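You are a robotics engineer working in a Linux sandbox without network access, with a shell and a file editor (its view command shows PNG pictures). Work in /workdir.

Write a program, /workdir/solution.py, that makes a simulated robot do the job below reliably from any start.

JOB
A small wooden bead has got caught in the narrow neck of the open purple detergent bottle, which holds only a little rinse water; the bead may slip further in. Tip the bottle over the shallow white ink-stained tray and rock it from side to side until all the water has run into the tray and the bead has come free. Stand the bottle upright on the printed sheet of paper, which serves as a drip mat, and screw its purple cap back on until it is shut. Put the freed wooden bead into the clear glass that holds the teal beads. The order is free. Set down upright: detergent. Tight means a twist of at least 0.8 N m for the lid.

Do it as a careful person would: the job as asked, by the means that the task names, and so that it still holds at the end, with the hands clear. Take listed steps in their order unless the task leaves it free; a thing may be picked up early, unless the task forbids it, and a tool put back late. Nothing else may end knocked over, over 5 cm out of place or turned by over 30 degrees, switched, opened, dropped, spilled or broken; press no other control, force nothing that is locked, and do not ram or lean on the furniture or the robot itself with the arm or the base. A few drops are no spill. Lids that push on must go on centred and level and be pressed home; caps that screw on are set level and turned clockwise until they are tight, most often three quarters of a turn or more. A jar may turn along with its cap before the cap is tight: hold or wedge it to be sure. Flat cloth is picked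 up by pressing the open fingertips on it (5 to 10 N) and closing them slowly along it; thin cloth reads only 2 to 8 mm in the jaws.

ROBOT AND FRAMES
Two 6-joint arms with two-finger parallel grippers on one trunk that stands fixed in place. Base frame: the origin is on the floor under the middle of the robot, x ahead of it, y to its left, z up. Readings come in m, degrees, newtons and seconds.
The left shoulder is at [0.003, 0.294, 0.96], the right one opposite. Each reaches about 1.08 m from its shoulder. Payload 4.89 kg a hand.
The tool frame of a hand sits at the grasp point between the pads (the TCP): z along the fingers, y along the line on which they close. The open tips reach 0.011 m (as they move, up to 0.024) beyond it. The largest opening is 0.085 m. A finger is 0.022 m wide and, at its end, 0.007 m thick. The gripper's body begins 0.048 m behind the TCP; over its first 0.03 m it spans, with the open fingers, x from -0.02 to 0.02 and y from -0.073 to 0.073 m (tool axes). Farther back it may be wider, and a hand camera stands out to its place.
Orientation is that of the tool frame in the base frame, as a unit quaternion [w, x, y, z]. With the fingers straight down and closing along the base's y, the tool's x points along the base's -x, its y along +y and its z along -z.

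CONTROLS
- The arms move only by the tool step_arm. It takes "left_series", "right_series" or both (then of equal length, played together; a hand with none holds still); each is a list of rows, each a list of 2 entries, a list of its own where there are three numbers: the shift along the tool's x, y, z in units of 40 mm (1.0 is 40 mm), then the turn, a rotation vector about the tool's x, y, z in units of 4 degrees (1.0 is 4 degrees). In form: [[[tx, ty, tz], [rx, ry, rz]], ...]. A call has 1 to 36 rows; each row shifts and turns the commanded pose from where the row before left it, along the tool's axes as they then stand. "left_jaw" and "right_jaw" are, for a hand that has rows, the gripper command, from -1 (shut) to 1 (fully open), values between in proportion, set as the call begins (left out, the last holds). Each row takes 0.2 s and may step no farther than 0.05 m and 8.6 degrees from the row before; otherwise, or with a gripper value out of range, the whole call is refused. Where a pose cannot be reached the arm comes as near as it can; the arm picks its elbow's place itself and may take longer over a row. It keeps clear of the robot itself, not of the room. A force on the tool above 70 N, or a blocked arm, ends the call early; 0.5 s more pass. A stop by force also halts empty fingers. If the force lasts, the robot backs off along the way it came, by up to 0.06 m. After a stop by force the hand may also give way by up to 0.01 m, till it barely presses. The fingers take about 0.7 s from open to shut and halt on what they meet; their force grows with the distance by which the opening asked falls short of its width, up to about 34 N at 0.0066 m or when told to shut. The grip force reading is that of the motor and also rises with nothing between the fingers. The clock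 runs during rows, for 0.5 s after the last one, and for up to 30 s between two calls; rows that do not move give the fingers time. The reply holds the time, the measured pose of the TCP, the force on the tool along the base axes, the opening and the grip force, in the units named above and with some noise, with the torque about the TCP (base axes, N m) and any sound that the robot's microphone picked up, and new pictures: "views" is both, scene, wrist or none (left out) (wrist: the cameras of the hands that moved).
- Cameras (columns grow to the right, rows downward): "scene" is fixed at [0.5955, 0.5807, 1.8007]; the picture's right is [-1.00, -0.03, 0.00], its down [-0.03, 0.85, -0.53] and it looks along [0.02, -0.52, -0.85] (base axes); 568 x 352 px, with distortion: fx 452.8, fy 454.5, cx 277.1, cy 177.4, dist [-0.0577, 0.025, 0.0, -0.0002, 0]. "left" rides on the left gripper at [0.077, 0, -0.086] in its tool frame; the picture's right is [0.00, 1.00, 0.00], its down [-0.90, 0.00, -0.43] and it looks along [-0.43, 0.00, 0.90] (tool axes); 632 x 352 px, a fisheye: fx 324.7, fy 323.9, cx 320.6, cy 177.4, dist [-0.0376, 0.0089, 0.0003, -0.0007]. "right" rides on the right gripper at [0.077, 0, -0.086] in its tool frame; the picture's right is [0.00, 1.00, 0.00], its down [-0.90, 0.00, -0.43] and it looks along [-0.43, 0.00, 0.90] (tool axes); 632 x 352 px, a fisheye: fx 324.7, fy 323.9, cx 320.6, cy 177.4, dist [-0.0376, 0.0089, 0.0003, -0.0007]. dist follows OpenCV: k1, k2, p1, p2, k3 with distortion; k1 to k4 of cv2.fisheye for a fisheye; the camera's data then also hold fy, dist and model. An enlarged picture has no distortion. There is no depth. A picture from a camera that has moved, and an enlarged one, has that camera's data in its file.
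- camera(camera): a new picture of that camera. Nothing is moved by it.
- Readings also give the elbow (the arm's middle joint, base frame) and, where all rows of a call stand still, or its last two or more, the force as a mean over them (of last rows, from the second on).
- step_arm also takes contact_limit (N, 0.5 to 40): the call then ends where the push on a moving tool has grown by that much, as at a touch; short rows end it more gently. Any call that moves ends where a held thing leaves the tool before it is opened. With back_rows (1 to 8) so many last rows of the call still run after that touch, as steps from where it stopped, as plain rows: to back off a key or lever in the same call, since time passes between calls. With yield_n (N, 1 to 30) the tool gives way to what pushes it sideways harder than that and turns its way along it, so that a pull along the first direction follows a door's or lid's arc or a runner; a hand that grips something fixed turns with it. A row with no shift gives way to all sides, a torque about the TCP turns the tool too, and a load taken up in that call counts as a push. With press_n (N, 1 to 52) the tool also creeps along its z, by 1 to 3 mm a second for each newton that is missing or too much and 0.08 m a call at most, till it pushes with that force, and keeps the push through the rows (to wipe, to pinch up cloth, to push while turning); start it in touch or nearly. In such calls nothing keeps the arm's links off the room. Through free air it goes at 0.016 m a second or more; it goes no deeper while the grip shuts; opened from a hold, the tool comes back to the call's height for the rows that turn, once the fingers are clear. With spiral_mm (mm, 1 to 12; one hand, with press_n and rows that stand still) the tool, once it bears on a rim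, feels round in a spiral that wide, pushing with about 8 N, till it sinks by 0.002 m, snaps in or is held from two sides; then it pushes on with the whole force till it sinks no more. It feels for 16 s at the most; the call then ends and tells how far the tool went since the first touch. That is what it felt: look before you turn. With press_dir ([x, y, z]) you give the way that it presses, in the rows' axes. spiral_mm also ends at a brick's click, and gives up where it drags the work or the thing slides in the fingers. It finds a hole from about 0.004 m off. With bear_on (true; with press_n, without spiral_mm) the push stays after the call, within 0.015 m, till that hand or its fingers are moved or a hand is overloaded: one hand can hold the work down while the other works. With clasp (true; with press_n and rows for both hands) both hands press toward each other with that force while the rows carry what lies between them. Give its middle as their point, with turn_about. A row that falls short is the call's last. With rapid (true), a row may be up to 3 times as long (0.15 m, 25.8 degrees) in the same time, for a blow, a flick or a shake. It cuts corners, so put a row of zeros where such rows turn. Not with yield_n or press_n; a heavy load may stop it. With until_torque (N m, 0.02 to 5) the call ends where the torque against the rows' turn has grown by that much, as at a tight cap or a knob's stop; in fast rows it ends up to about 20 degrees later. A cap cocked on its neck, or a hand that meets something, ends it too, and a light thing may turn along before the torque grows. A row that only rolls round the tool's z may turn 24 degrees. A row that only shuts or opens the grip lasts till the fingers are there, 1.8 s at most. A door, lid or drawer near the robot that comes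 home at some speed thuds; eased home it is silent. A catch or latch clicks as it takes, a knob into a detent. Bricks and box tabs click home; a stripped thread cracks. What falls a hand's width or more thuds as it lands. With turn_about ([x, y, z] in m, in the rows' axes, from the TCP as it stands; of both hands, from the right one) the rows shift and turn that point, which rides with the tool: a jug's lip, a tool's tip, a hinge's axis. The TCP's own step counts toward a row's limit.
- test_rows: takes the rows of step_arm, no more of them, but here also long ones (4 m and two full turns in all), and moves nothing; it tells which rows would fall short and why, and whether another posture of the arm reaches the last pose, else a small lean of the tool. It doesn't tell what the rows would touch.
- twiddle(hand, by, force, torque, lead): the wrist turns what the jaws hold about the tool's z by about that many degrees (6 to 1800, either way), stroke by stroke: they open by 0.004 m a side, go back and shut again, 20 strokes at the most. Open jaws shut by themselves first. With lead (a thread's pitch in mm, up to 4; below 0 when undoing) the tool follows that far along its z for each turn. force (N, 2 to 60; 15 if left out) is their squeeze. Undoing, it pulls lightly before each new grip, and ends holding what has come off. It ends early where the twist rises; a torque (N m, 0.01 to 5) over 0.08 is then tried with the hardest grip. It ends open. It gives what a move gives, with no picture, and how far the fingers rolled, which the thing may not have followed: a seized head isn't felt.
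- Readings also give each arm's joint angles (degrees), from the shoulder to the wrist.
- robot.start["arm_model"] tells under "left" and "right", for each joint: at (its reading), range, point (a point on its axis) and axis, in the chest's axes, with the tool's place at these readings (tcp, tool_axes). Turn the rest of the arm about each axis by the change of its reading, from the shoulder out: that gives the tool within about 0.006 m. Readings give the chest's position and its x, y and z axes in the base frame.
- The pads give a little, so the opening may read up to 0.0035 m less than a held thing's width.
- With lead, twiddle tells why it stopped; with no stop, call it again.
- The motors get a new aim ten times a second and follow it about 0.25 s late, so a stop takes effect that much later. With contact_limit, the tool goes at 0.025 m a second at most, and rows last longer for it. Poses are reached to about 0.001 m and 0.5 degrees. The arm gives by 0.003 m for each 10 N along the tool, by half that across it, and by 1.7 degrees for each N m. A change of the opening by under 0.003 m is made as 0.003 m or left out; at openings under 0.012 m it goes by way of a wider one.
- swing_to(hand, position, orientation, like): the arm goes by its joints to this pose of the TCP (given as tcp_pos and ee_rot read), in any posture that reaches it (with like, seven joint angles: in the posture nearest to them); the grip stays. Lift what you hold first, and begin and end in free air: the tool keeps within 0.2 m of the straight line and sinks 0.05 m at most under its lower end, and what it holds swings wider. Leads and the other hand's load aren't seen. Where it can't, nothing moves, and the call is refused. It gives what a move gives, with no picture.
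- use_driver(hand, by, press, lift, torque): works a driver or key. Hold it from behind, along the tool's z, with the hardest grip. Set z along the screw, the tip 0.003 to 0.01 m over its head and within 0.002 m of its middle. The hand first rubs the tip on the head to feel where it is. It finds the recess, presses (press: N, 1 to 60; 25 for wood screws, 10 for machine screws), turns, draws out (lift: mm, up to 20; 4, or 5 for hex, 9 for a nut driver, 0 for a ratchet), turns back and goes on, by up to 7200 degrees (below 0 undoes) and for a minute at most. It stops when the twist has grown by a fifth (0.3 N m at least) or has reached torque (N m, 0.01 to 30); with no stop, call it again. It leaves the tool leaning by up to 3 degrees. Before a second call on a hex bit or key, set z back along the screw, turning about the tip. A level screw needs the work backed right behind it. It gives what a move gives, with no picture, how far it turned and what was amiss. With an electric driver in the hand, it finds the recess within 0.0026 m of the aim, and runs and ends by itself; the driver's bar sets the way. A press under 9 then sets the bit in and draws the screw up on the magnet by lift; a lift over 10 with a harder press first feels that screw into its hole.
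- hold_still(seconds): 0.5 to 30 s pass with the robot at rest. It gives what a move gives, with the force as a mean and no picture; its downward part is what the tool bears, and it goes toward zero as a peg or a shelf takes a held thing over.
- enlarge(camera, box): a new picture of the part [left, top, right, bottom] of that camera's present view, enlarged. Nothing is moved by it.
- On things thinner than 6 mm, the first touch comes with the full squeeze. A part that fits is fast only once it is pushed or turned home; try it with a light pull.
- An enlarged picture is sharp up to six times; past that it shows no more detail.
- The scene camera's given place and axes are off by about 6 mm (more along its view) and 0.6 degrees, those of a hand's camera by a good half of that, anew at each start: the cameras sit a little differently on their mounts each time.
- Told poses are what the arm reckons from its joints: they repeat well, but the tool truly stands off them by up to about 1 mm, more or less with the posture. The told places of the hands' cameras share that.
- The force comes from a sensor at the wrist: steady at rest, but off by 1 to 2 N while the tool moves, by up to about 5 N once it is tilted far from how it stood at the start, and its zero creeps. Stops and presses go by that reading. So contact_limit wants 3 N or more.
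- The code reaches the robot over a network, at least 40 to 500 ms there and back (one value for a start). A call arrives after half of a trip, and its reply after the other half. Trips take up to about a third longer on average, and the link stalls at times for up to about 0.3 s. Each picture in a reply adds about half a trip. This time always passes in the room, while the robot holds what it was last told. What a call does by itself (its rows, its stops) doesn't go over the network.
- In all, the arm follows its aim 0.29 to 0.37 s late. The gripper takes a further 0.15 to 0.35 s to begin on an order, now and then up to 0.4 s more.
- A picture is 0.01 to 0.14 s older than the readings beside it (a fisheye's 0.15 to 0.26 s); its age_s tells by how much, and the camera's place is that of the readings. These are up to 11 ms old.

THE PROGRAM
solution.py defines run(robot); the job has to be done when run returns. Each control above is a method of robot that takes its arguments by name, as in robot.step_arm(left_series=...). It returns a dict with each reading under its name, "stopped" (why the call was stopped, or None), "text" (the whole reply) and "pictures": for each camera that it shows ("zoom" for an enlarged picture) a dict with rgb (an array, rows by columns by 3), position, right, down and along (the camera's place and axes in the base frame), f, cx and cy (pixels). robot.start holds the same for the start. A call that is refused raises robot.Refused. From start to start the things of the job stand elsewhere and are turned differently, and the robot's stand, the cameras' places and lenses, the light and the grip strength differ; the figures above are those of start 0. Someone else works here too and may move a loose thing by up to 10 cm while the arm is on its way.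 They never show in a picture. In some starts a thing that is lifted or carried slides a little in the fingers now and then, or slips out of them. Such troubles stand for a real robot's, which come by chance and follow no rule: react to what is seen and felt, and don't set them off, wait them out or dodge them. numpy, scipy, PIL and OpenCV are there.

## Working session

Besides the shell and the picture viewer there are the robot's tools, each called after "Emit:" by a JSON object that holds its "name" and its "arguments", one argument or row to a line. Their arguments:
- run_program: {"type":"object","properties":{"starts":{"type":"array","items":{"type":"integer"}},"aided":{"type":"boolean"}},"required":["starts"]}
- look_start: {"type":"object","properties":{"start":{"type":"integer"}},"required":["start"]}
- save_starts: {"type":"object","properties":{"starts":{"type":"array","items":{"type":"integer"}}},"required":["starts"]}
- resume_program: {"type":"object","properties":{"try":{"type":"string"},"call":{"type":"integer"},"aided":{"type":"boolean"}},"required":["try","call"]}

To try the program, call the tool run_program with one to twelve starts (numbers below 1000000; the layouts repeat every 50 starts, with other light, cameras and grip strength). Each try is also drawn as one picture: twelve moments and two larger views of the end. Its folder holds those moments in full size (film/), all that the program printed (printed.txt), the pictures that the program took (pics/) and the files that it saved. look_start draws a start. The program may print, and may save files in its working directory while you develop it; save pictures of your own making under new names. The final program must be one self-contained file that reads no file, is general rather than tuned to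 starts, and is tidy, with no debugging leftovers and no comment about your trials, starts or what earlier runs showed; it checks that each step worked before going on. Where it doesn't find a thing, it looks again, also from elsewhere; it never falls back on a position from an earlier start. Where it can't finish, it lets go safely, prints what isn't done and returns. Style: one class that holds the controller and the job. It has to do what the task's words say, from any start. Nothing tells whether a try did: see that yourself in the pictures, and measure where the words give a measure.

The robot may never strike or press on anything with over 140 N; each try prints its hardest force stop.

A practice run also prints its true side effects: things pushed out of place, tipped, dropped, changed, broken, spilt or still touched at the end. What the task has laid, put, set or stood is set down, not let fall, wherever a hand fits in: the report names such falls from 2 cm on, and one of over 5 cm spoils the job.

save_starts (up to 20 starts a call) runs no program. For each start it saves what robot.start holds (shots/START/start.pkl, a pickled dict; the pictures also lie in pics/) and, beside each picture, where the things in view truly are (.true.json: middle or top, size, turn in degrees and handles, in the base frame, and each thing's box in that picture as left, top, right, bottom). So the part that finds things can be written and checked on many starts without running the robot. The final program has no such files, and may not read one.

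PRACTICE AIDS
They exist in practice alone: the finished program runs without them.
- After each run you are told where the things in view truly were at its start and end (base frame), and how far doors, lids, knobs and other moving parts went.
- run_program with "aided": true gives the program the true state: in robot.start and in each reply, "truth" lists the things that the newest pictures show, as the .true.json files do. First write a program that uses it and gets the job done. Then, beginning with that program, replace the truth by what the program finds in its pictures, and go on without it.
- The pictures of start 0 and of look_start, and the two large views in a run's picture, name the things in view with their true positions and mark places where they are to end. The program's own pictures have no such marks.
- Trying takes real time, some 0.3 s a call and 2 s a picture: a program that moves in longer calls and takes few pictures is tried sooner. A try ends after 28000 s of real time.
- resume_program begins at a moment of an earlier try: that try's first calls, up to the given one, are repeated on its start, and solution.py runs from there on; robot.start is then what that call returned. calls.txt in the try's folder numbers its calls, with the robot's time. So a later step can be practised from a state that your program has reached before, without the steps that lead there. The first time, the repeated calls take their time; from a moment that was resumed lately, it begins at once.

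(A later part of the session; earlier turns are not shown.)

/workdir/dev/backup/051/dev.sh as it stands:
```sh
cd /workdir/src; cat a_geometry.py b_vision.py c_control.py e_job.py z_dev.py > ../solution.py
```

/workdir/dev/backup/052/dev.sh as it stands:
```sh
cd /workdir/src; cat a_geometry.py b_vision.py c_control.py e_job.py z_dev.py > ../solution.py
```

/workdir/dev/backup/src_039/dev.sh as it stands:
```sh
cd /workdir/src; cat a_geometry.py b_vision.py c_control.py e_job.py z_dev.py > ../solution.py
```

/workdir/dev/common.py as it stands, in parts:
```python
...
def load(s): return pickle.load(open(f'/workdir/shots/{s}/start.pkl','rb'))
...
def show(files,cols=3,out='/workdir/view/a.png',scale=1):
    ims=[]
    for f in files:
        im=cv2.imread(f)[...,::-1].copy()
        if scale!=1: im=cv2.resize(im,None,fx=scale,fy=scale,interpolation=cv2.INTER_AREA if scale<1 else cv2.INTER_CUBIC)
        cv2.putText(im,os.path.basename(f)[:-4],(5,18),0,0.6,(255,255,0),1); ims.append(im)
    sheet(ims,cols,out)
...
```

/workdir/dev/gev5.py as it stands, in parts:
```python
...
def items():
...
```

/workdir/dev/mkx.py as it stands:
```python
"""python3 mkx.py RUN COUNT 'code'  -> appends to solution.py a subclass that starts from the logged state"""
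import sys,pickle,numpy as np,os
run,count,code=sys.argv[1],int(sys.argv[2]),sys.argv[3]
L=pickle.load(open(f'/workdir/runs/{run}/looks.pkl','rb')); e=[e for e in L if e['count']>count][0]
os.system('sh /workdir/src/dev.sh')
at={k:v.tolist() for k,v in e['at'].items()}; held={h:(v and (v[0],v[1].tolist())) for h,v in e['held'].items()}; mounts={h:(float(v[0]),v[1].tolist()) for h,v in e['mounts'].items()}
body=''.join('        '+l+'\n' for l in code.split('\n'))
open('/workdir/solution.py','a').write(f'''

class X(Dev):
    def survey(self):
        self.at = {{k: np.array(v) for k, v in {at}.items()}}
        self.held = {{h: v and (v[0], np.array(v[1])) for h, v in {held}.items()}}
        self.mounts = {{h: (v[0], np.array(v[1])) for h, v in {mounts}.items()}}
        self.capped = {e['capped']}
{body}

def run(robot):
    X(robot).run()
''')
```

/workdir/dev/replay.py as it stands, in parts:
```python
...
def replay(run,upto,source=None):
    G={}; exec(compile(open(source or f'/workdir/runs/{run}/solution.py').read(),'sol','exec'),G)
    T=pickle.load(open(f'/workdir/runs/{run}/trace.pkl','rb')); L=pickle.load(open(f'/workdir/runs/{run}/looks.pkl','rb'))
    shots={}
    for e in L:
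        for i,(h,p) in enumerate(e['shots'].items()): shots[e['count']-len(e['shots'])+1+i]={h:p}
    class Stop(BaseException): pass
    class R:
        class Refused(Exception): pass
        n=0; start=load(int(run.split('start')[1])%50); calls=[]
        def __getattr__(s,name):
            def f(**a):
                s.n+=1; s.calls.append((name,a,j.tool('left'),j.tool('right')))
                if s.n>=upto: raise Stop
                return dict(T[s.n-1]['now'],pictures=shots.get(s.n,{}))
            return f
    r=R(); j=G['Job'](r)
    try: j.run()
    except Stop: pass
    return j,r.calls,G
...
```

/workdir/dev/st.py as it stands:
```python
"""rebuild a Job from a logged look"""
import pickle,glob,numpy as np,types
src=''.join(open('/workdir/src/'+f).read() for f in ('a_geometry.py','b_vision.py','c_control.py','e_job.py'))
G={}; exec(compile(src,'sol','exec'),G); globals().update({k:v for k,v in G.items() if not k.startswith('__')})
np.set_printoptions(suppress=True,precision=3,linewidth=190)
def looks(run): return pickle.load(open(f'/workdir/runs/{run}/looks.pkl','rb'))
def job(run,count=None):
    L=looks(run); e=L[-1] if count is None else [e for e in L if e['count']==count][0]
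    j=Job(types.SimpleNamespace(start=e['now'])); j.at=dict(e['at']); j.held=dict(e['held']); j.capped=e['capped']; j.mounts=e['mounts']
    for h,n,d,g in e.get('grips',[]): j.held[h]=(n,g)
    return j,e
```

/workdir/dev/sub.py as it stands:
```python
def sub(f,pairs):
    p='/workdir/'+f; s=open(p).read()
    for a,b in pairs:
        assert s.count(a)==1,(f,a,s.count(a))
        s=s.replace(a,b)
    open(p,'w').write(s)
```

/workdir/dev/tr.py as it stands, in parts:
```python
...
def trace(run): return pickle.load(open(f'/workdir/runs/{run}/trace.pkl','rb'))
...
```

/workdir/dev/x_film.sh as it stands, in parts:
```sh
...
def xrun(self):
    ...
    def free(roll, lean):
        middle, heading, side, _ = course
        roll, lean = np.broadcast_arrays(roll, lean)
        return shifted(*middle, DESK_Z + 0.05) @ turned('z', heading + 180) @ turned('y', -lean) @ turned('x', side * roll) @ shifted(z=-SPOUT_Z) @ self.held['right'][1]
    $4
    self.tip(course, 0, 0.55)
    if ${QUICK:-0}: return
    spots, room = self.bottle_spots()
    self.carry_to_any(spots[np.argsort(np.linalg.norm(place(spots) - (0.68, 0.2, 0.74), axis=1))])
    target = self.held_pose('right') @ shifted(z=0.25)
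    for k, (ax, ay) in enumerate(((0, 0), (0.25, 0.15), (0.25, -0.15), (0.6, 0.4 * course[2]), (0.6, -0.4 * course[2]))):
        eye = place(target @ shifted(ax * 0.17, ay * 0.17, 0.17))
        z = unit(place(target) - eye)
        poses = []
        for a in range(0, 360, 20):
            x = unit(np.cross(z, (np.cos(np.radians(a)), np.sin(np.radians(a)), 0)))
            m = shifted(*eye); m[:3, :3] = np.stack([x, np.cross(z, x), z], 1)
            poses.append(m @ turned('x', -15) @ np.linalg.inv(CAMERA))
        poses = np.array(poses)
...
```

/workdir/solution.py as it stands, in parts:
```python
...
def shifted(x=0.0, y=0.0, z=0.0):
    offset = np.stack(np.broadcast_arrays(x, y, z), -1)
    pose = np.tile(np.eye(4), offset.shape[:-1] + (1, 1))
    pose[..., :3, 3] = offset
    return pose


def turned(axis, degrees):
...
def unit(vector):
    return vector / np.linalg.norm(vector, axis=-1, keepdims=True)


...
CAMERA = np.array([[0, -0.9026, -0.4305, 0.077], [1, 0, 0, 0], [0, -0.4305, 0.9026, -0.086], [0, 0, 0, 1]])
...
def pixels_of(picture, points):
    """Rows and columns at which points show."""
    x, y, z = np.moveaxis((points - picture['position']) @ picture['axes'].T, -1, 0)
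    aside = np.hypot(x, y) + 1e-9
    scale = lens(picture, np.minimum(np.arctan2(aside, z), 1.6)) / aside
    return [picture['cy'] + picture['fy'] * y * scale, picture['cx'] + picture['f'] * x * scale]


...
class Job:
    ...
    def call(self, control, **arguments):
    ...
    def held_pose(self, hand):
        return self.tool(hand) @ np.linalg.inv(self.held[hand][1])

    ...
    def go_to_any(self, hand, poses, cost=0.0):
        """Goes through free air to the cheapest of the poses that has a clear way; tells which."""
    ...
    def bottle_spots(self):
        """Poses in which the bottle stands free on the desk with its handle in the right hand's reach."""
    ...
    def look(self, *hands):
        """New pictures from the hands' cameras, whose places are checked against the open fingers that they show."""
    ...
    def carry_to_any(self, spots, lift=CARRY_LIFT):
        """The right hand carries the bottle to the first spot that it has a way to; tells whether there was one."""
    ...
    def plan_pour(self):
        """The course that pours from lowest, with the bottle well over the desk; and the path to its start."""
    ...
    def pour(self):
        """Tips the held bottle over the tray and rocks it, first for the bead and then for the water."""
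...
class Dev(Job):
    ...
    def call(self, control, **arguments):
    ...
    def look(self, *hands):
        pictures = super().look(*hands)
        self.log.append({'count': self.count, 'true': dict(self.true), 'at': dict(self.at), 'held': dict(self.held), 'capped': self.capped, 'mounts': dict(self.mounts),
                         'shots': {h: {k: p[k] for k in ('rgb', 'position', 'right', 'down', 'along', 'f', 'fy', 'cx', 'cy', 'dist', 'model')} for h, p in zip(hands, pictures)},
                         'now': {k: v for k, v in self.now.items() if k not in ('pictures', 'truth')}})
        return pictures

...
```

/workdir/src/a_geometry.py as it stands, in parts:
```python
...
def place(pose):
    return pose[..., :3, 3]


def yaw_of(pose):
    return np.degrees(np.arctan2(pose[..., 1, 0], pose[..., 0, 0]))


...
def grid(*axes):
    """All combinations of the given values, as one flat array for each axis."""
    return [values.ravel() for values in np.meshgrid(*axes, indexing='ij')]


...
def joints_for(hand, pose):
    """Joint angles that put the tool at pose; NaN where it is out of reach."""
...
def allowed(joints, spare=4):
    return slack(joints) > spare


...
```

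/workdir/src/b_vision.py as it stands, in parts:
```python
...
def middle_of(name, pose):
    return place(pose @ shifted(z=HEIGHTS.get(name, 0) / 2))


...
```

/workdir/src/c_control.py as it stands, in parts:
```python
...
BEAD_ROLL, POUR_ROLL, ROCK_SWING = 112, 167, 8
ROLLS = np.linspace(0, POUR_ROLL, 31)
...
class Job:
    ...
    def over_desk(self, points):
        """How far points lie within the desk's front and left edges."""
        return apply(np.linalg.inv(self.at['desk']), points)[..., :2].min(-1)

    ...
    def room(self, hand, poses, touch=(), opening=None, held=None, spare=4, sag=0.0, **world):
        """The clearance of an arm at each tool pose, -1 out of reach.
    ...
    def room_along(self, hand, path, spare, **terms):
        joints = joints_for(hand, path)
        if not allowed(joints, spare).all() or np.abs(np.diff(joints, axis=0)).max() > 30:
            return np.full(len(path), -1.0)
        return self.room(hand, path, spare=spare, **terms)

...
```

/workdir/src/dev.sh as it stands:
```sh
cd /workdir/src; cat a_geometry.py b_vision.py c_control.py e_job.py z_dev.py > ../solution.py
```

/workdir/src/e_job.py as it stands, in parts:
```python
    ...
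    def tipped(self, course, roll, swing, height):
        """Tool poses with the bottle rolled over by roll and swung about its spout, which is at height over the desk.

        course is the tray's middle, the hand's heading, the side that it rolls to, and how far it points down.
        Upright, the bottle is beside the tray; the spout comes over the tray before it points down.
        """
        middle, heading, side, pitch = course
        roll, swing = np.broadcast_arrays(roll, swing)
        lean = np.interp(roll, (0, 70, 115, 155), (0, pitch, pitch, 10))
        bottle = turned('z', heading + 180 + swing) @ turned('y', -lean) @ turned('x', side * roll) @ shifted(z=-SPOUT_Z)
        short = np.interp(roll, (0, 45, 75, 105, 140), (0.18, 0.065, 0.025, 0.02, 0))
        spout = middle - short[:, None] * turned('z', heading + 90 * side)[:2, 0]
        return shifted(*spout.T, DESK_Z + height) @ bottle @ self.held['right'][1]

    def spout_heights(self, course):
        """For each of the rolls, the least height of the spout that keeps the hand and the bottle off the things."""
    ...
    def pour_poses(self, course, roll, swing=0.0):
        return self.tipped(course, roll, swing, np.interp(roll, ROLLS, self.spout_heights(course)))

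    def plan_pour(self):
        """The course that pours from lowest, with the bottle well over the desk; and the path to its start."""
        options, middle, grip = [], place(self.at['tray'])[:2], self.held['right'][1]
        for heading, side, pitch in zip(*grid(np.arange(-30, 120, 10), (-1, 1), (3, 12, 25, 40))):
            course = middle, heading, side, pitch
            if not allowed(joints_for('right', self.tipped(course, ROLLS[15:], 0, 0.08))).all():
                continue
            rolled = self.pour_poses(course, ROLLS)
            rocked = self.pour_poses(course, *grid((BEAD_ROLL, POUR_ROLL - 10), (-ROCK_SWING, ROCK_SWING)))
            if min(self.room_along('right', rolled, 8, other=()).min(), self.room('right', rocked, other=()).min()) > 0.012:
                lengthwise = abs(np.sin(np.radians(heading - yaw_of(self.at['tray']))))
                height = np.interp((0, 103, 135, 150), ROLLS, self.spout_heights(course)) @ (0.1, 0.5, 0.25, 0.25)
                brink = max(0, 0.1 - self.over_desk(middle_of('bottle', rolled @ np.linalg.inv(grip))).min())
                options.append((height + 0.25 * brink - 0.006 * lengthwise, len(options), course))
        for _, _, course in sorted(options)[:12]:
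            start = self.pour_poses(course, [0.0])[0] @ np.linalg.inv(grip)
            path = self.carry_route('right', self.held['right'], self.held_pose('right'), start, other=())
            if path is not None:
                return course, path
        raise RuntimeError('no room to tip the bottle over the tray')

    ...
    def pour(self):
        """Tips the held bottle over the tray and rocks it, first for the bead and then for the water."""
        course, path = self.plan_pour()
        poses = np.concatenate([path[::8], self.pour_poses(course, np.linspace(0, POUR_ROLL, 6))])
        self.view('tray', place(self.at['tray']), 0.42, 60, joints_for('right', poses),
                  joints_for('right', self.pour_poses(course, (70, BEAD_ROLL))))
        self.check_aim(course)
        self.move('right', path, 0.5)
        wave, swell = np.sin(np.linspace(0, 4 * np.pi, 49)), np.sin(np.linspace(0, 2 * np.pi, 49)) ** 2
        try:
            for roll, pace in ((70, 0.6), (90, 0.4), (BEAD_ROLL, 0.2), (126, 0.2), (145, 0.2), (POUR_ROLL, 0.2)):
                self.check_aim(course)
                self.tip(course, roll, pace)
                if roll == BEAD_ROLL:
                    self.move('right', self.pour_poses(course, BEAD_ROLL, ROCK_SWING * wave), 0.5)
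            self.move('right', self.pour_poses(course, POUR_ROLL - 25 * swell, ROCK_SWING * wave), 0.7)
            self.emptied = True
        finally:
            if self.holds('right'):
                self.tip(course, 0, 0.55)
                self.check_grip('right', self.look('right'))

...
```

```bash
cd /workdir/dev; export OMP_NUM_THREADS=1 OPENBLAS_NUM_THREADS=1; cat > lean.py <<'E'
import sys,glob
from st import *
runs=sorted(r.split('/')[-2] for r in glob.glob('/workdir/runs/05[12]_*/looks.pkl')+glob.glob('/workdir/runs/04[246]_*/looks.pkl'))
k=int(sys.argv[1])
for run in runs[k::2]:
    T=pickle.load(open(f'/workdir/runs/{run}/trace.pkl','rb'))
    c=[t['count'] for t in T if 'pour/check_aim' in t['where']]
    if not c: continue
    j,e=job(run,c[1])
    if not j.held['right']: continue
    middle,grip=place(j.at['tray'])[:2],j.held['right'][1]
    best={}
    for heading,side,pitch in zip(*grid(np.arange(-30,120,10),(-1,1),(3,12,25,40))):
        course=middle,heading,side,pitch
        if not allowed(joints_for('right',j.tipped(course,ROLLS[15:],0,0.08))).all(): continue
        rolled=j.pour_poses(course,ROLLS); rocked=j.pour_poses(course,*grid((BEAD_ROLL,POUR_ROLL-10),(-ROCK_SWING,ROCK_SWING)))
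        if min(j.room_along('right',rolled,8,other=()).min(),j.room('right',rocked,other=()).min())>0.012:
            h=np.interp((0,103,135,150),ROLLS,j.spout_heights(course))
            brink=max(0,0.1-j.over_desk(middle_of('bottle',rolled@np.linalg.inv(grip))).min())
            cost=h@(0.1,0.5,0.25,0.25)+0.25*brink-0.006*abs(np.sin(np.radians(heading-yaw_of(j.at['tray']))))
            if pitch not in best or cost<best[pitch][0]: best[pitch]=(cost,h[1],h[2],brink)
    m=min(b[0] for b in best.values())
    print(run[2:].replace('start',''),' | '.join('%d%s %+3.0f h%3.0f %3.0f b%2.0f'%(p,'*' if b[0]==m else ' ',1000*(b[0]-m),1000*b[1],1000*b[2],1000*b[3]) for p,b in sorted(best.items())),flush=True)
E
python3 lean.py 0 > /tmp/l0 & python3 lean.py 1 > /tmp/l1; wait; cat /tmp/l0 | head -30; cat /tmp/l0 /tmp/l1 | grep -o "[0-9]*\*" | sort | uniq -c
```

```text
2_100 3   +0 h 59  52 b 0 | 12*  +0 h 59  51 b 0 | 25   +5 h 63  53 b 0
2_130 3  +43 h115 103 b 0 | 12  +26 h 90  91 b 0 | 25   +8 h 63  74 b 0 | 40*  +0 h 74  57 b 0
2_132 3   +0 h 59  52 b 0 | 12*  +0 h 59  51 b 0 | 25   +2 h 63  53 b 0 | 40  +12 h 74  53 b17
2_134 3*  +0 h 60  52 b 0 | 12   +6 h 59  51 b20 | 25  +12 h 63  53 b36 | 40  +30 h 74  53 b82
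2_136 3   +0 h 59  52 b 0 | 12*  +0 h 59  51 b 0 | 25   +4 h 63  57 b 0
2_138 3*  +0 h 85  52 b76 | 12   +4 h 89  51 b86 | 25  +15 h102  53 b100 | 40  +27 h117  53 b116
4_101 3   +0 h 59  52 b10 | 12*  +0 h 59  51 b 9 | 25   +2 h 63  53 b 9 | 40  +19 h 74  53 b51
4_51 3   +0 h 59  52 b14 | 12*  +0 h 59  51 b13 | 25   +2 h 63  53 b13 | 40  +18 h 82  63 b28
4_53 3  +45 h144  69 b 0 | 12  +30 h111  90 b 0 | 25   +8 h 78  73 b 0 | 40*  +0 h 74  55 b 0
4_55 3*  +0 h 59  52 b18 | 12   +3 h 59  51 b29 | 25   +9 h 63  53 b45 | 40  +19 h 74  53 b62
4_57 3  +12 h146  66 b 0 | 12*  +0 h126  57 b 0
4_59 3   +0 h 59  52 b 0 | 12*  +0 h 59  51 b 0 | 25   +2 h 63  53 b 0
6_50 3   +0 h 59  52 b 0 | 12*  +0 h 59  51 b 0 | 25   +5 h 63  53 b 0
6_70 3*  +0 h 59  52 b37 | 12   +3 h 59  51 b49 | 25   +9 h 63  53 b65 | 40  +19 h 74  53 b82
6_72 3*  +0 h 59  52 b54 | 12   +3 h 59  51 b66 | 25   +9 h 63  53 b82 | 40  +19 h 74  53 b99
6_74 3   +0 h 59  52 b 0 | 12*  +0 h 59  51 b 0 | 25   +4 h 63  53 b 0 | 40  +10 h 74  53 b 0
6_76 3   +0 h 59  52 b 0 | 12*  +0 h 59  51 b 0 | 25   +2 h 63  53 b 0 | 40   +8 h 74  53 b 0
6_78 3*  +0 h 59  52 b20 | 12   +4 h 61  51 b31 | 25  +10 h 63  53 b69 | 40  +16 h 74  53 b70
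1_157 3  +13 h145  66 b 0 | 12*  +0 h114  89 b 0
1_167 3   +1 h 59  52 b 0 | 12*  +0 h 59  51 b 0 | 25   +2 h 63  53 b 0
1_169 3   +2 h 63  52 b 0 | 12*  +0 h 59  51 b 0 | 25   +2 h 63  53 b 0 | 40   +8 h 74  53 b 0
1_171 3   +7 h 78  52 b 0 | 12*  +0 h 62  54 b 0 | 25   +7 h 63  75 b 0
1_173 3   +0 h 59  52 b 0 | 12*  +0 h 59  51 b 0 | 25   +2 h 63  53 b 0 | 40  +68 h161  62 b 0
1_175 3*  +0 h 59  52 b 1 | 12   +1 h 59  51 b 0 | 25   +3 h 63  53 b 0 | 40  +10 h 74  53 b 0
2_157 3  +12 h146  67 b 0 | 12*  +0 h127  58 b 0
2_175 3*  +0 h 59  52 b 0 | 12   +1 h 59  51 b 0 | 25   +3 h 63  53 b 0 | 40  +12 h 74  53 b13
2_177 3  +25 h142 108 b 0 | 12   +9 h118  96 b 0 | 25*  +0 h111  79 b 0
2_179 3   +7 h123  82 b 0 | 12*  +0 h121  63 b 0
2_181 3*  +0 h 66  52 b70 | 12   +5 h 72  51 b80 | 25  +16 h 85  53 b96 | 40  +29 h100  53 b112
2_183 3   +0 h 59  52 b 0 | 12*  +0 h 59  51 b 0 | 25   +2 h 63  53 b 0
     33 12*
      7 25*
     15 3*
      5 40*
```

```bash
cd /workdir; cat > dev/x_views.sh <<'G'
#!/bin/sh
cd /workdir/dev; python3 mkx.py ${RUN:-051_start172} ${CALL:-19} "pass"; cat >> /workdir/solution.py <<F


def xrun(self):
    from PIL import Image
    self.survey()
    course = self.plan_pour()[0]
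    print(course)
    self.pour()
    spots, room = self.bottle_spots()
    self.carry_to_any(spots[np.argsort(np.linalg.norm(place(spots) - (0.74, 0.2, 0.74), axis=1))], 0.03)
    target = self.held_pose('right') @ shifted(z=0.25)
    s = course[2]
    for k, (ax, ay) in enumerate(((0, 0), (0.25, 0.25 * s), (0, 0.3 * s), (0.6, 0.5 * s), (0, 0.7 * s))):
        eye = place(target @ shifted(ax * 0.17, ay * 0.17, 0.17))
        z = unit(place(target) - eye)
        poses = []
        for a in range(0, 360, 20):
            x = unit(np.cross(z, (np.cos(np.radians(a)), np.sin(np.radians(a)), 0)))
            m = shifted(*eye); m[:3, :3] = np.stack([x, np.cross(z, x), z], 1)
            poses.append(m @ turned('x', -15) @ np.linalg.inv(CAMERA))
        poses = np.array(poses)
        poses = poses[self.room('left', poses) > 0.01]
        if not len(poses):
            continue
        self.go_to_any('left', poses)
        p = self.look('left')[0]
        a, b = (float(v[0]) for v in pixels_of(p, place(target)[None]))
        z = self.call('enlarge', camera='left', box=[int(b - 60), max(0, int(a - 60)), int(b + 60), min(351, int(a + 60))])['pictures']['zoom']['rgb']
        Image.fromarray(z).save(f'mouth_{k}.png')


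X.run = xrun
F
G
sh dev/x_views.sh
```

```text
(no output)
```

Emit:
{"name": "resume_program", "arguments": {
  "try": "051_start172",
  "call": 19,
  "aided": true
}}

```text
start 172: the program ran to its end; ended at 157 s after 46 calls; force stops 0; side effects: detergent is still touched; picture: runs/071_start172/film.png
truly, at the start (base frame, m): laundry detergent middle [0.835, 0.17, 0.881], turned -146.0 degrees; mixing tray middle [0.559, 0.165, 0.748], turned -18.0 degrees; paper sheet middle [1.047, -0.177, 0.74], its own corners [[0.87, -0.187, 0.74], [1.012, -0.35, 0.74], [1.223, -0.167, 0.74], [1.081, -0.004, 0.74]], 100% lying open; wooden bead middle [0.843, 0.176, 0.99], turned 124.0 degrees; bead jar middle [0.566, 0.482, 0.786], turned 8.0 degrees
truly, at the end (base frame, m): laundry detergent middle [0.751, 0.216, 0.909], turned -121.0 degrees; mixing tray middle [0.559, 0.165, 0.748], turned -18.0 degrees; paper sheet middle [1.047, -0.177, 0.74], its own corners [[0.87, -0.187, 0.74], [1.012, -0.35, 0.74], [1.223, -0.167, 0.74], [1.081, -0.004, 0.74]], 100% lying open; wooden bead middle [0.618, 0.18, 0.753], turned -157.0 degrees; bead jar middle [0.566, 0.482, 0.786], turned 8.0 degrees; lid middle [0.721, 0.014, 0.76], turned -45.0 degrees
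(array([0.55367805, 0.16330979]), np.int64(50), np.int64(-1), np.int64(3))
```

```bash
cd /workdir; PYTHONPATH=dev python3 - <<'E'
from sub import sub
sub('src/e_job.py',[
("options.append((height + 0.25 * brink - 0.006 * lengthwise, len(options), course))",
 "options.append((height + 0.25 * brink - 0.006 * lengthwise - 0.0005 * min(pitch, 25), len(options), course))"),
("((70, 0.6), (90, 0.4), (BEAD_ROLL, 0.2), (126, 0.2)","((70, 0.6), (BEAD_ROLL, 0.4), (126, 0.2)"),
("np.interp(roll, (0, 70, 115, 155), (0, pitch, pitch, 10))","np.interp(roll, (0, 45, 115, 155), (0, pitch, pitch, 10))"),
])
E
sh dev/x_views.sh
```

```text
(no output)
```

Emit:
{"name": "resume_program", "arguments": {
  "try": "051_start172",
  "call": 19,
  "aided": true
}}

```text
start 172: the program ran to its end; ended at 151 s after 43 calls; force stops 0; side effects: detergent is still touched; picture: runs/072_start172/film.png
truly, at the start (base frame, m): laundry detergent middle [0.835, 0.17, 0.881], turned -146.0 degrees; mixing tray middle [0.559, 0.165, 0.748], turned -18.0 degrees; paper sheet middle [1.047, -0.177, 0.74], its own corners [[0.87, -0.187, 0.74], [1.012, -0.35, 0.74], [1.223, -0.167, 0.74], [1.081, -0.004, 0.74]], 100% lying open; wooden bead middle [0.843, 0.176, 0.99], turned 124.0 degrees; bead jar middle [0.566, 0.482, 0.786], turned 8.0 degrees
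truly, at the end (base frame, m): laundry detergent middle [0.75, 0.216, 0.908], turned -121.0 degrees; mixing tray middle [0.559, 0.165, 0.748], turned -18.0 degrees; paper sheet middle [1.047, -0.177, 0.74], its own corners [[0.87, -0.187, 0.74], [1.012, -0.35, 0.74], [1.223, -0.167, 0.74], [1.081, -0.004, 0.74]], 100% lying open; wooden bead middle [0.572, 0.137, 0.752], turned 150.0 degrees; bead jar middle [0.566, 0.482, 0.786], turned 8.0 degrees; lid middle [0.721, 0.014, 0.76], turned -45.0 degrees
(array([0.55367805, 0.16330979]), np.int64(50), np.int64(-1), np.int64(12))
```

```bash
cd /workdir/dev; python3 -c "
from common import *
import glob
show(sorted(glob.glob('/workdir/runs/071_start172/mouth*'))+sorted(glob.glob('/workdir/runs/072_start172/mouth*')),5,scale=0.5)"
```

```text
(no output)
```

View /workdir/view/a.png

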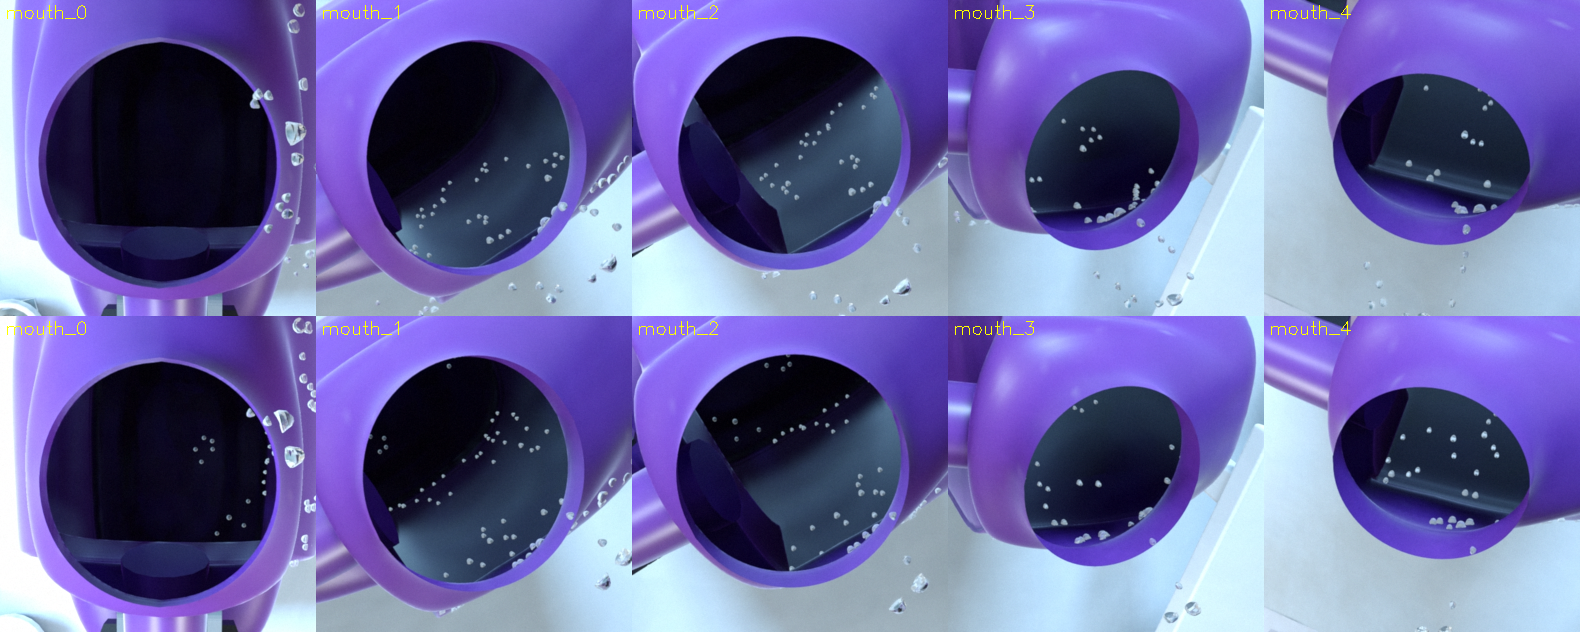

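```bash
cd /workdir; PYTHONPATH=dev python3 - <<'E'
from sub import sub
sub('src/e_job.py',[
("((70, 0.6), (BEAD_ROLL, 0.4), (126, 0.2), (145, 0.2), (POUR_ROLL, 0.2))","((70, 0.6), (POUR_ROLL, 0.6))"),
])
E
sh dev/x_views.sh
```

```text
(no output)
```

Emit:
{"name": "resume_program", "arguments": {
  "try": "051_start172",
  "call": 19,
  "aided": true
}}

```text
start 172: the program ran to its end; ended at 125 s after 33 calls; force stops 0; side effects: detergent is still touched; picture: runs/073_start172/film.png
truly, at the start (base frame, m): laundry detergent middle [0.835, 0.17, 0.881], turned -146.0 degrees; mixing tray middle [0.559, 0.165, 0.748], turned -18.0 degrees; paper sheet middle [1.047, -0.177, 0.74], its own corners [[0.87, -0.187, 0.74], [1.012, -0.35, 0.74], [1.223, -0.167, 0.74], [1.081, -0.004, 0.74]], 100% lying open; wooden bead middle [0.843, 0.176, 0.99], turned 124.0 degrees; bead jar middle [0.566, 0.482, 0.786], turned 8.0 degrees
truly, at the end (base frame, m): laundry detergent middle [0.751, 0.215, 0.909], turned -121.0 degrees; mixing tray middle [0.559, 0.165, 0.748], turned -18.0 degrees; paper sheet middle [1.047, -0.177, 0.74], its own corners [[0.87, -0.187, 0.74], [1.012, -0.35, 0.74], [1.223, -0.167, 0.74], [1.081, -0.004, 0.74]], 100% lying open; wooden bead middle [0.602, 0.113, 0.753], turned -131.0 degrees; bead jar middle [0.566, 0.482, 0.786], turned 8.0 degrees; lid middle [0.721, 0.014, 0.76], turned -45.0 degrees
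(array([0.55367805, 0.16330979]), np.int64(50), np.int64(-1), np.int64(12))
```

```bash
cd /workdir/dev; python3 -c "
from common import *
import glob
show(sorted(glob.glob('/workdir/runs/073_start172/mouth*')),5,scale=0.5)"
```

```text
(no output)
```

View /workdir/view/a.png

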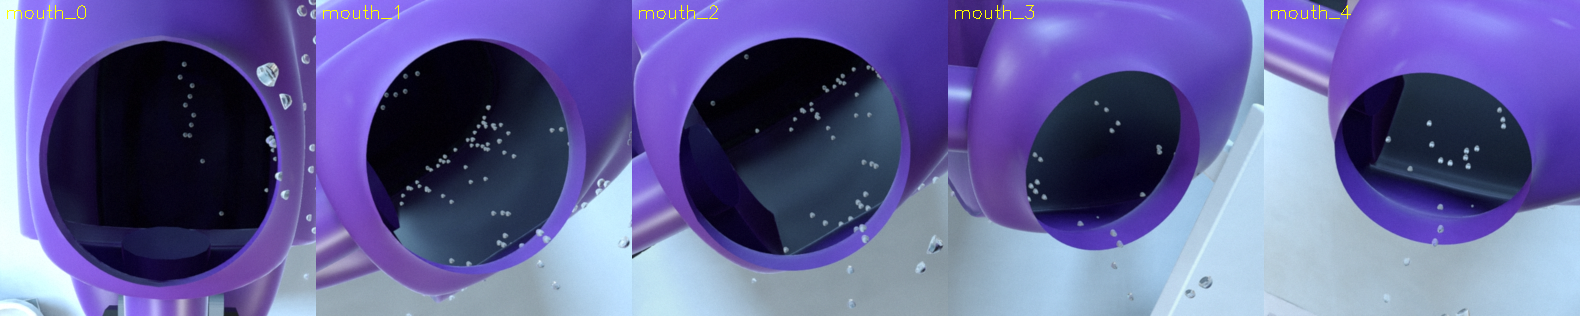

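```bash
cd /workdir; cp dev/backup/055/e_job.py src/e_job.py; sed -i 's/((0, 0), (0.25, 0.15), (0.25, -0.15), (0.6, 0.4 \* course\[2\]), (0.6, -0.4 \* course\[2\]))/((0, 0), (0.25, 0.25 * course[2]), (0, 0.3 * course[2]), (0.6, 0.5 * course[2]), (0, 0.7 * course[2]))/; s/(0.68, 0.2, 0.74), axis=1))\])/(0.74, 0.2, 0.74), axis=1))], 0.03)/' dev/x_film.sh; sh dev/x_film.sh '(0,30,125,160)' '(0,25,25,10)' '((70,0.6),(112,0.4),(126,0.2),(145,0.2),(167,0.2))' "self.call('hold_still', seconds=3)"
```

```text
(no output)
```

Emit:
{"name": "resume_program", "arguments": {
  "try": "051_start172",
  "call": 19,
  "aided": true
}}

```text
start 172: the program ran to its end; ended at 117 s after 23 calls; force stops 0; side effects: spilled 21 ml or g; detergent is still touched; something was spilt; picture: runs/074_start172/film.png
truly, at the start (base frame, m): laundry detergent middle [0.835, 0.17, 0.881], turned -146.0 degrees; mixing tray middle [0.559, 0.165, 0.748], turned -18.0 degrees; paper sheet middle [1.047, -0.177, 0.74], its own corners [[0.87, -0.187, 0.74], [1.012, -0.35, 0.74], [1.223, -0.167, 0.74], [1.081, -0.004, 0.74]], 100% lying open; wooden bead middle [0.843, 0.176, 0.99], turned 124.0 degrees; bead jar middle [0.566, 0.482, 0.786], turned 8.0 degrees
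truly, at the end (base frame, m): laundry detergent middle [0.749, 0.215, 0.907], turned -120.0 degrees; mixing tray middle [0.559, 0.165, 0.748], turned -18.0 degrees; paper sheet middle [1.047, -0.177, 0.74], its own corners [[0.87, -0.187, 0.74], [1.012, -0.35, 0.74], [1.223, -0.167, 0.74], [1.081, -0.004, 0.74]], 100% lying open; bead jar middle [0.566, 0.482, 0.786], turned 8.0 degrees; lid middle [0.721, 0.014, 0.76], turned -45.0 degrees
(array([0.76466116, 0.24246516]), np.int64(0), np.int64(1), 0)
```

```bash
cd /workdir; sh dev/x_film.sh '(0,45,125,160)' '(0,40,40,10)' '((70,0.6),(112,0.4),(126,0.2),(145,0.2),(167,0.2))' "self.call('hold_still', seconds=3)"
```

```text
(no output)
```

Emit:
{"name": "resume_program", "arguments": {
  "try": "051_start172",
  "call": 19,
  "aided": true
}}

```text
start 172: the program ran to its end; ended at 125 s after 25 calls; force stops 0; side effects: spilled 22 ml or g; detergent is still touched; something was spilt; picture: runs/075_start172/film.png
truly, at the start (base frame, m): laundry detergent middle [0.835, 0.17, 0.881], turned -146.0 degrees; mixing tray middle [0.559, 0.165, 0.748], turned -18.0 degrees; paper sheet middle [1.047, -0.177, 0.74], its own corners [[0.87, -0.187, 0.74], [1.012, -0.35, 0.74], [1.223, -0.167, 0.74], [1.081, -0.004, 0.74]], 100% lying open; wooden bead middle [0.843, 0.176, 0.99], turned 124.0 degrees; bead jar middle [0.566, 0.482, 0.786], turned 8.0 degrees
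truly, at the end (base frame, m): laundry detergent middle [0.749, 0.215, 0.906], turned -120.0 degrees; mixing tray middle [0.559, 0.165, 0.748], turned -18.0 degrees; paper sheet middle [1.047, -0.177, 0.74], its own corners [[0.87, -0.187, 0.74], [1.012, -0.35, 0.74], [1.223, -0.167, 0.74], [1.081, -0.004, 0.74]], 100% lying open; bead jar middle [0.566, 0.482, 0.786], turned 8.0 degrees; lid middle [0.721, 0.014, 0.76], turned -45.0 degrees
(array([0.74336953, 0.22133067]), np.int64(0), np.int64(1), 0)
```

```bash
cd /workdir/dev; python3 -c "
from common import *
import glob
show(sorted(glob.glob('/workdir/runs/074_start172/mouth*'))+sorted(glob.glob('/workdir/runs/075_start172/mouth*')),5,scale=0.5)"
```

```text
(no output)
```

View /workdir/view/a.png

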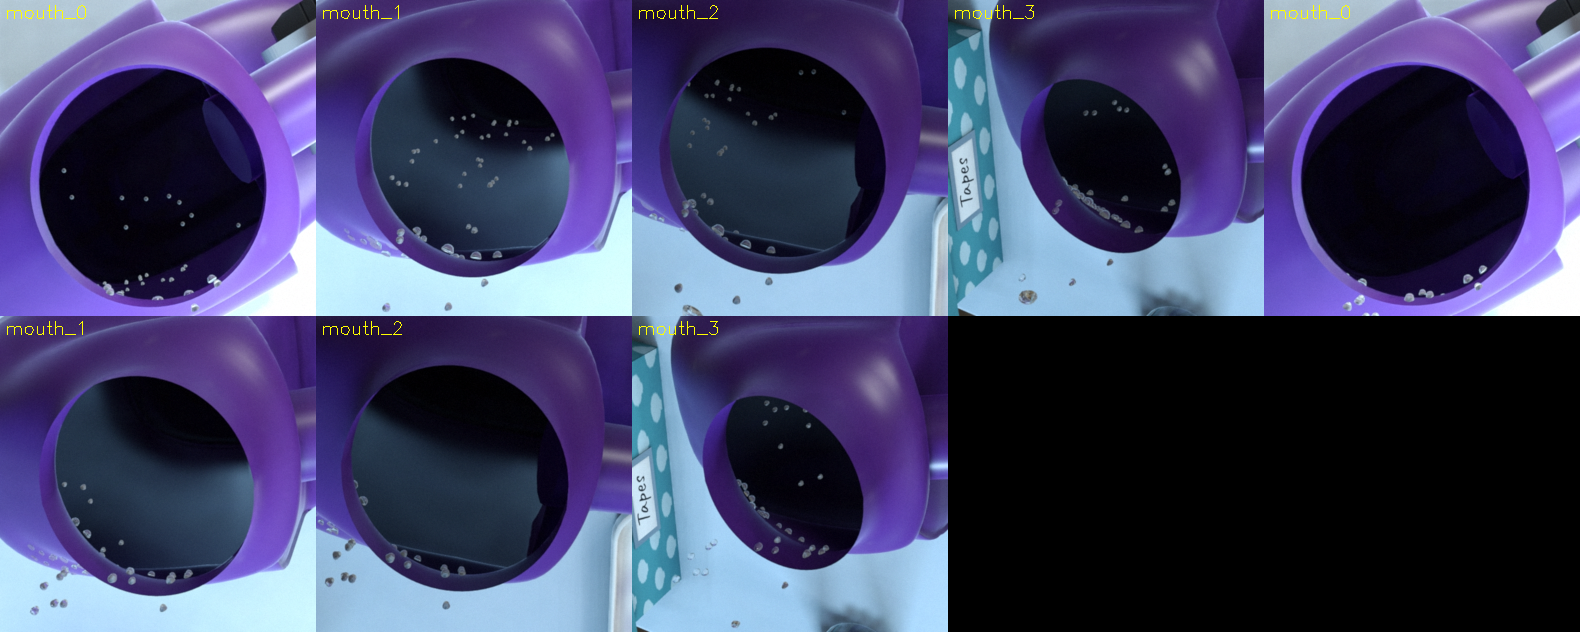

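```bash
cd /workdir; for f in a_geometry b_vision c_control e_job; do cmp src/$f.py dev/backup/055/$f.py; done; sh src/final.sh; awk 'length>120{print FILENAME":"FNR": "length": "$0}' src/a_geometry.py src/b_vision.py src/c_control.py src/e_job.py; python3 -m pyflakes solution.py; python3 -m pycodestyle --max-line-length=120 solution.py | head; tail -c 200 src/a_geometry.py | cat -A | tail -4;  tail -c 100 src/b_vision.py | cat -A | tail -3; tail -c 100 src/c_control.py | cat -A | tail -3; head -2 src/e_job.py src/b_vision.py
```

```text
src/b_vision.py:78: 122:         edge = np.array([(x, 0, 0) for x in np.linspace(0.05, 0.9, 24)] + [(0, y, 0) for y in np.linspace(0.05, 0.5, 24)])
src/b_vision.py:162: 126:     side = np.hypot(off, y) * (1 - (np.abs(2 * off / (x1 - x0)) ** power + np.abs(y / half) ** power + 1e-12) ** (-1 / power))
src/b_vision.py:258: 136:     outline = outline_near(name, guesses[0], pictures, others, 0.04 if tool is None and upright(np.array(guesses)).all() else 0.15, 200)
src/c_control.py:11: 122:                    for pitch in range(-36, 37, 12) for along in np.arange(-3, 4) * 0.015 for twist in range(-45, 46, 15)])
src/c_control.py:159: 126:             rooms = [0.015 + gaps(centres[:, BEFORE_HAND:], radii[BEFORE_HAND:], centres[:, :LONG_LINKS], radii[:LONG_LINKS])]
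src/c_control.py:207: 126:         for margin, sag, rise in ((0.04, 0.06, 0), (0.03, 0.06, 0.15), (0.02, 0.06, 0.3), (0.02, 0.035, 0.3), (0.02, 0, 0.3)):
src/c_control.py:239: 124:         room = np.min([self.over_desk(skin).min(1), self.room_around('right', skin, 0, ('bottle', 'desk'), other=()).min(1),
src/c_control.py:284: 125:         poses = poses[((on_desk > 0.03) & (on_desk < (1.15, 0.45))).all(1) | (name == 'bead' and self.inside('tray', poses))]
src/c_control.py:288: 121:             poses[:, 2, 3] += BEAD_R + TRAY_FLOOR * self.inside('tray', poses) + GLASS_FILL * self.inside('glass', poses)
src/c_control.py:321: 123:                  and (name != 'paper' or turn_between(self.at[name], pose) < 90))       # half hidden, it fits turned round
src/c_control.py:353: 121:         guesses = tool @ shifted(*grid(np.arange(-0.018, 0.019, 0.002), (-0.001, 0.001), np.arange(-0.03, 0.017, 0.002)))
src/e_job.py:67: 122:         grips, cost = grips[room > 0.004], costs[:, None] + (grip_costs + 150 * np.maximum(0.025 - room, 0))[room > 0.004]
src/e_job.py:115: 122:         grips = shifted(HANDLE_LINE[1, 0], 0, HANDLE_Z) @ pointing(heading, pitch) @ turned('z', roll) @ shifted(z=-0.003)
src/e_job.py:137: 121:                     or self.approach_room('right', (self.at['bottle'] @ HANDLE_GRIP)[None], 'bottle', other=()) < 0.015):
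src/e_job.py:165: 123:             path = self.carry_route('right', self.held['right'], self.held_pose('right'), shifted(z=lift) @ spot, other=())
src/e_job.py:175: 123:         cost = (2 * np.linalg.norm(place(spots) - place(self.held_pose('right')), axis=1) + 40 * np.maximum(0.05 - room, 0)
src/e_job.py:180: 130:             if self.carry_to_any(spot for spot in spots[np.argsort(cost)] if all(need(spot) for need in reversed(needs[:count]))):
src/e_job.py:197: 121:         bottle = turned('z', heading + 180 + swing) @ turned('y', -lean) @ turned('x', side * roll) @ shifted(z=-SPOUT_Z)
src/e_job.py:231: 124:             if min(self.room_along('right', rolled, 8, other=()).min(), self.room('right', rocked, other=()).min()) > 0.012:
src/e_job.py:301: 124:         return (self.approach_room('right', (spot @ HANDLE_GRIP)[None], 'bottle', other=(), things={'bottle': spot}) > 0.018
src/e_job.py:323: 124:             if room.max() > 0.008 and self.reach_for('left', 'cap', grip) and self.close_on('left', 'cap', grip, 2 * CAP_R):
src/e_job.py:432: 124:         return (np.abs(apply(np.linalg.inv(self.at['paper']) @ poses, SKINS['bottle'])[..., :2]) - PAPER_HALF).max((-1, -2))
src/e_job.py:438: 123:                           self.room_around('right', apply(spots, SKINS['bottle']), 0, ('bottle', 'desk'), other=()).min(1))
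src/e_job.py:470: 122:         """Tool poses round the bead, and their costs: best from straight above, centred, and far from the tray's wall."""
src/e_job.py:566: 123:         return np.sum([self.approach_room(hand, self.at['cap'] @ grips, 'cap', other=(), things={'bottle': bottle}) > 0.018
src/e_job.py:580: 124:         room = self.approach_room('left', spots @ LYING['cap'] @ CAP_SLANTS[:2, None], 'cap', other=(), things={'cap': FAR})
src/e_job.py:583: 125:         costs = (turn_between(self.at['cap'], spots) / 150 + 2 * np.linalg.norm(place(spots) - place(self.at['cap']), axis=1)
src/e_job.py:608: 121:                 pose = shifted(*place(SURVEY[hand])) @ turned('z', aside) @ shifted(*-place(SURVEY[hand])) @ SURVEY[hand]
              - 2 * centres @ np.swapaxes(other_centres, -1, -2))$
    return (np.sqrt(np.maximum(square, 0)) - other_radii).min(-1) - radii$
$
$
(fits, key=lambda fit: fit[1] + shading(pictures, fit[0]) + 0.08 * fit[0][:3, 2] @ before[:3, 2])$
$
$
self.fallen |= {name} & set(LYING)$
        raise RuntimeError(f'the {name} is nowhere to be seen')$
$
==> src/e_job.py <==
    # ------------------------------------------------------------ taking hold and letting go


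==> src/b_vision.py <==
# ---------------------------------------------------------------- pictures
python3.13: No module named pyflakes
python3.13: No module named pycodestyle
```

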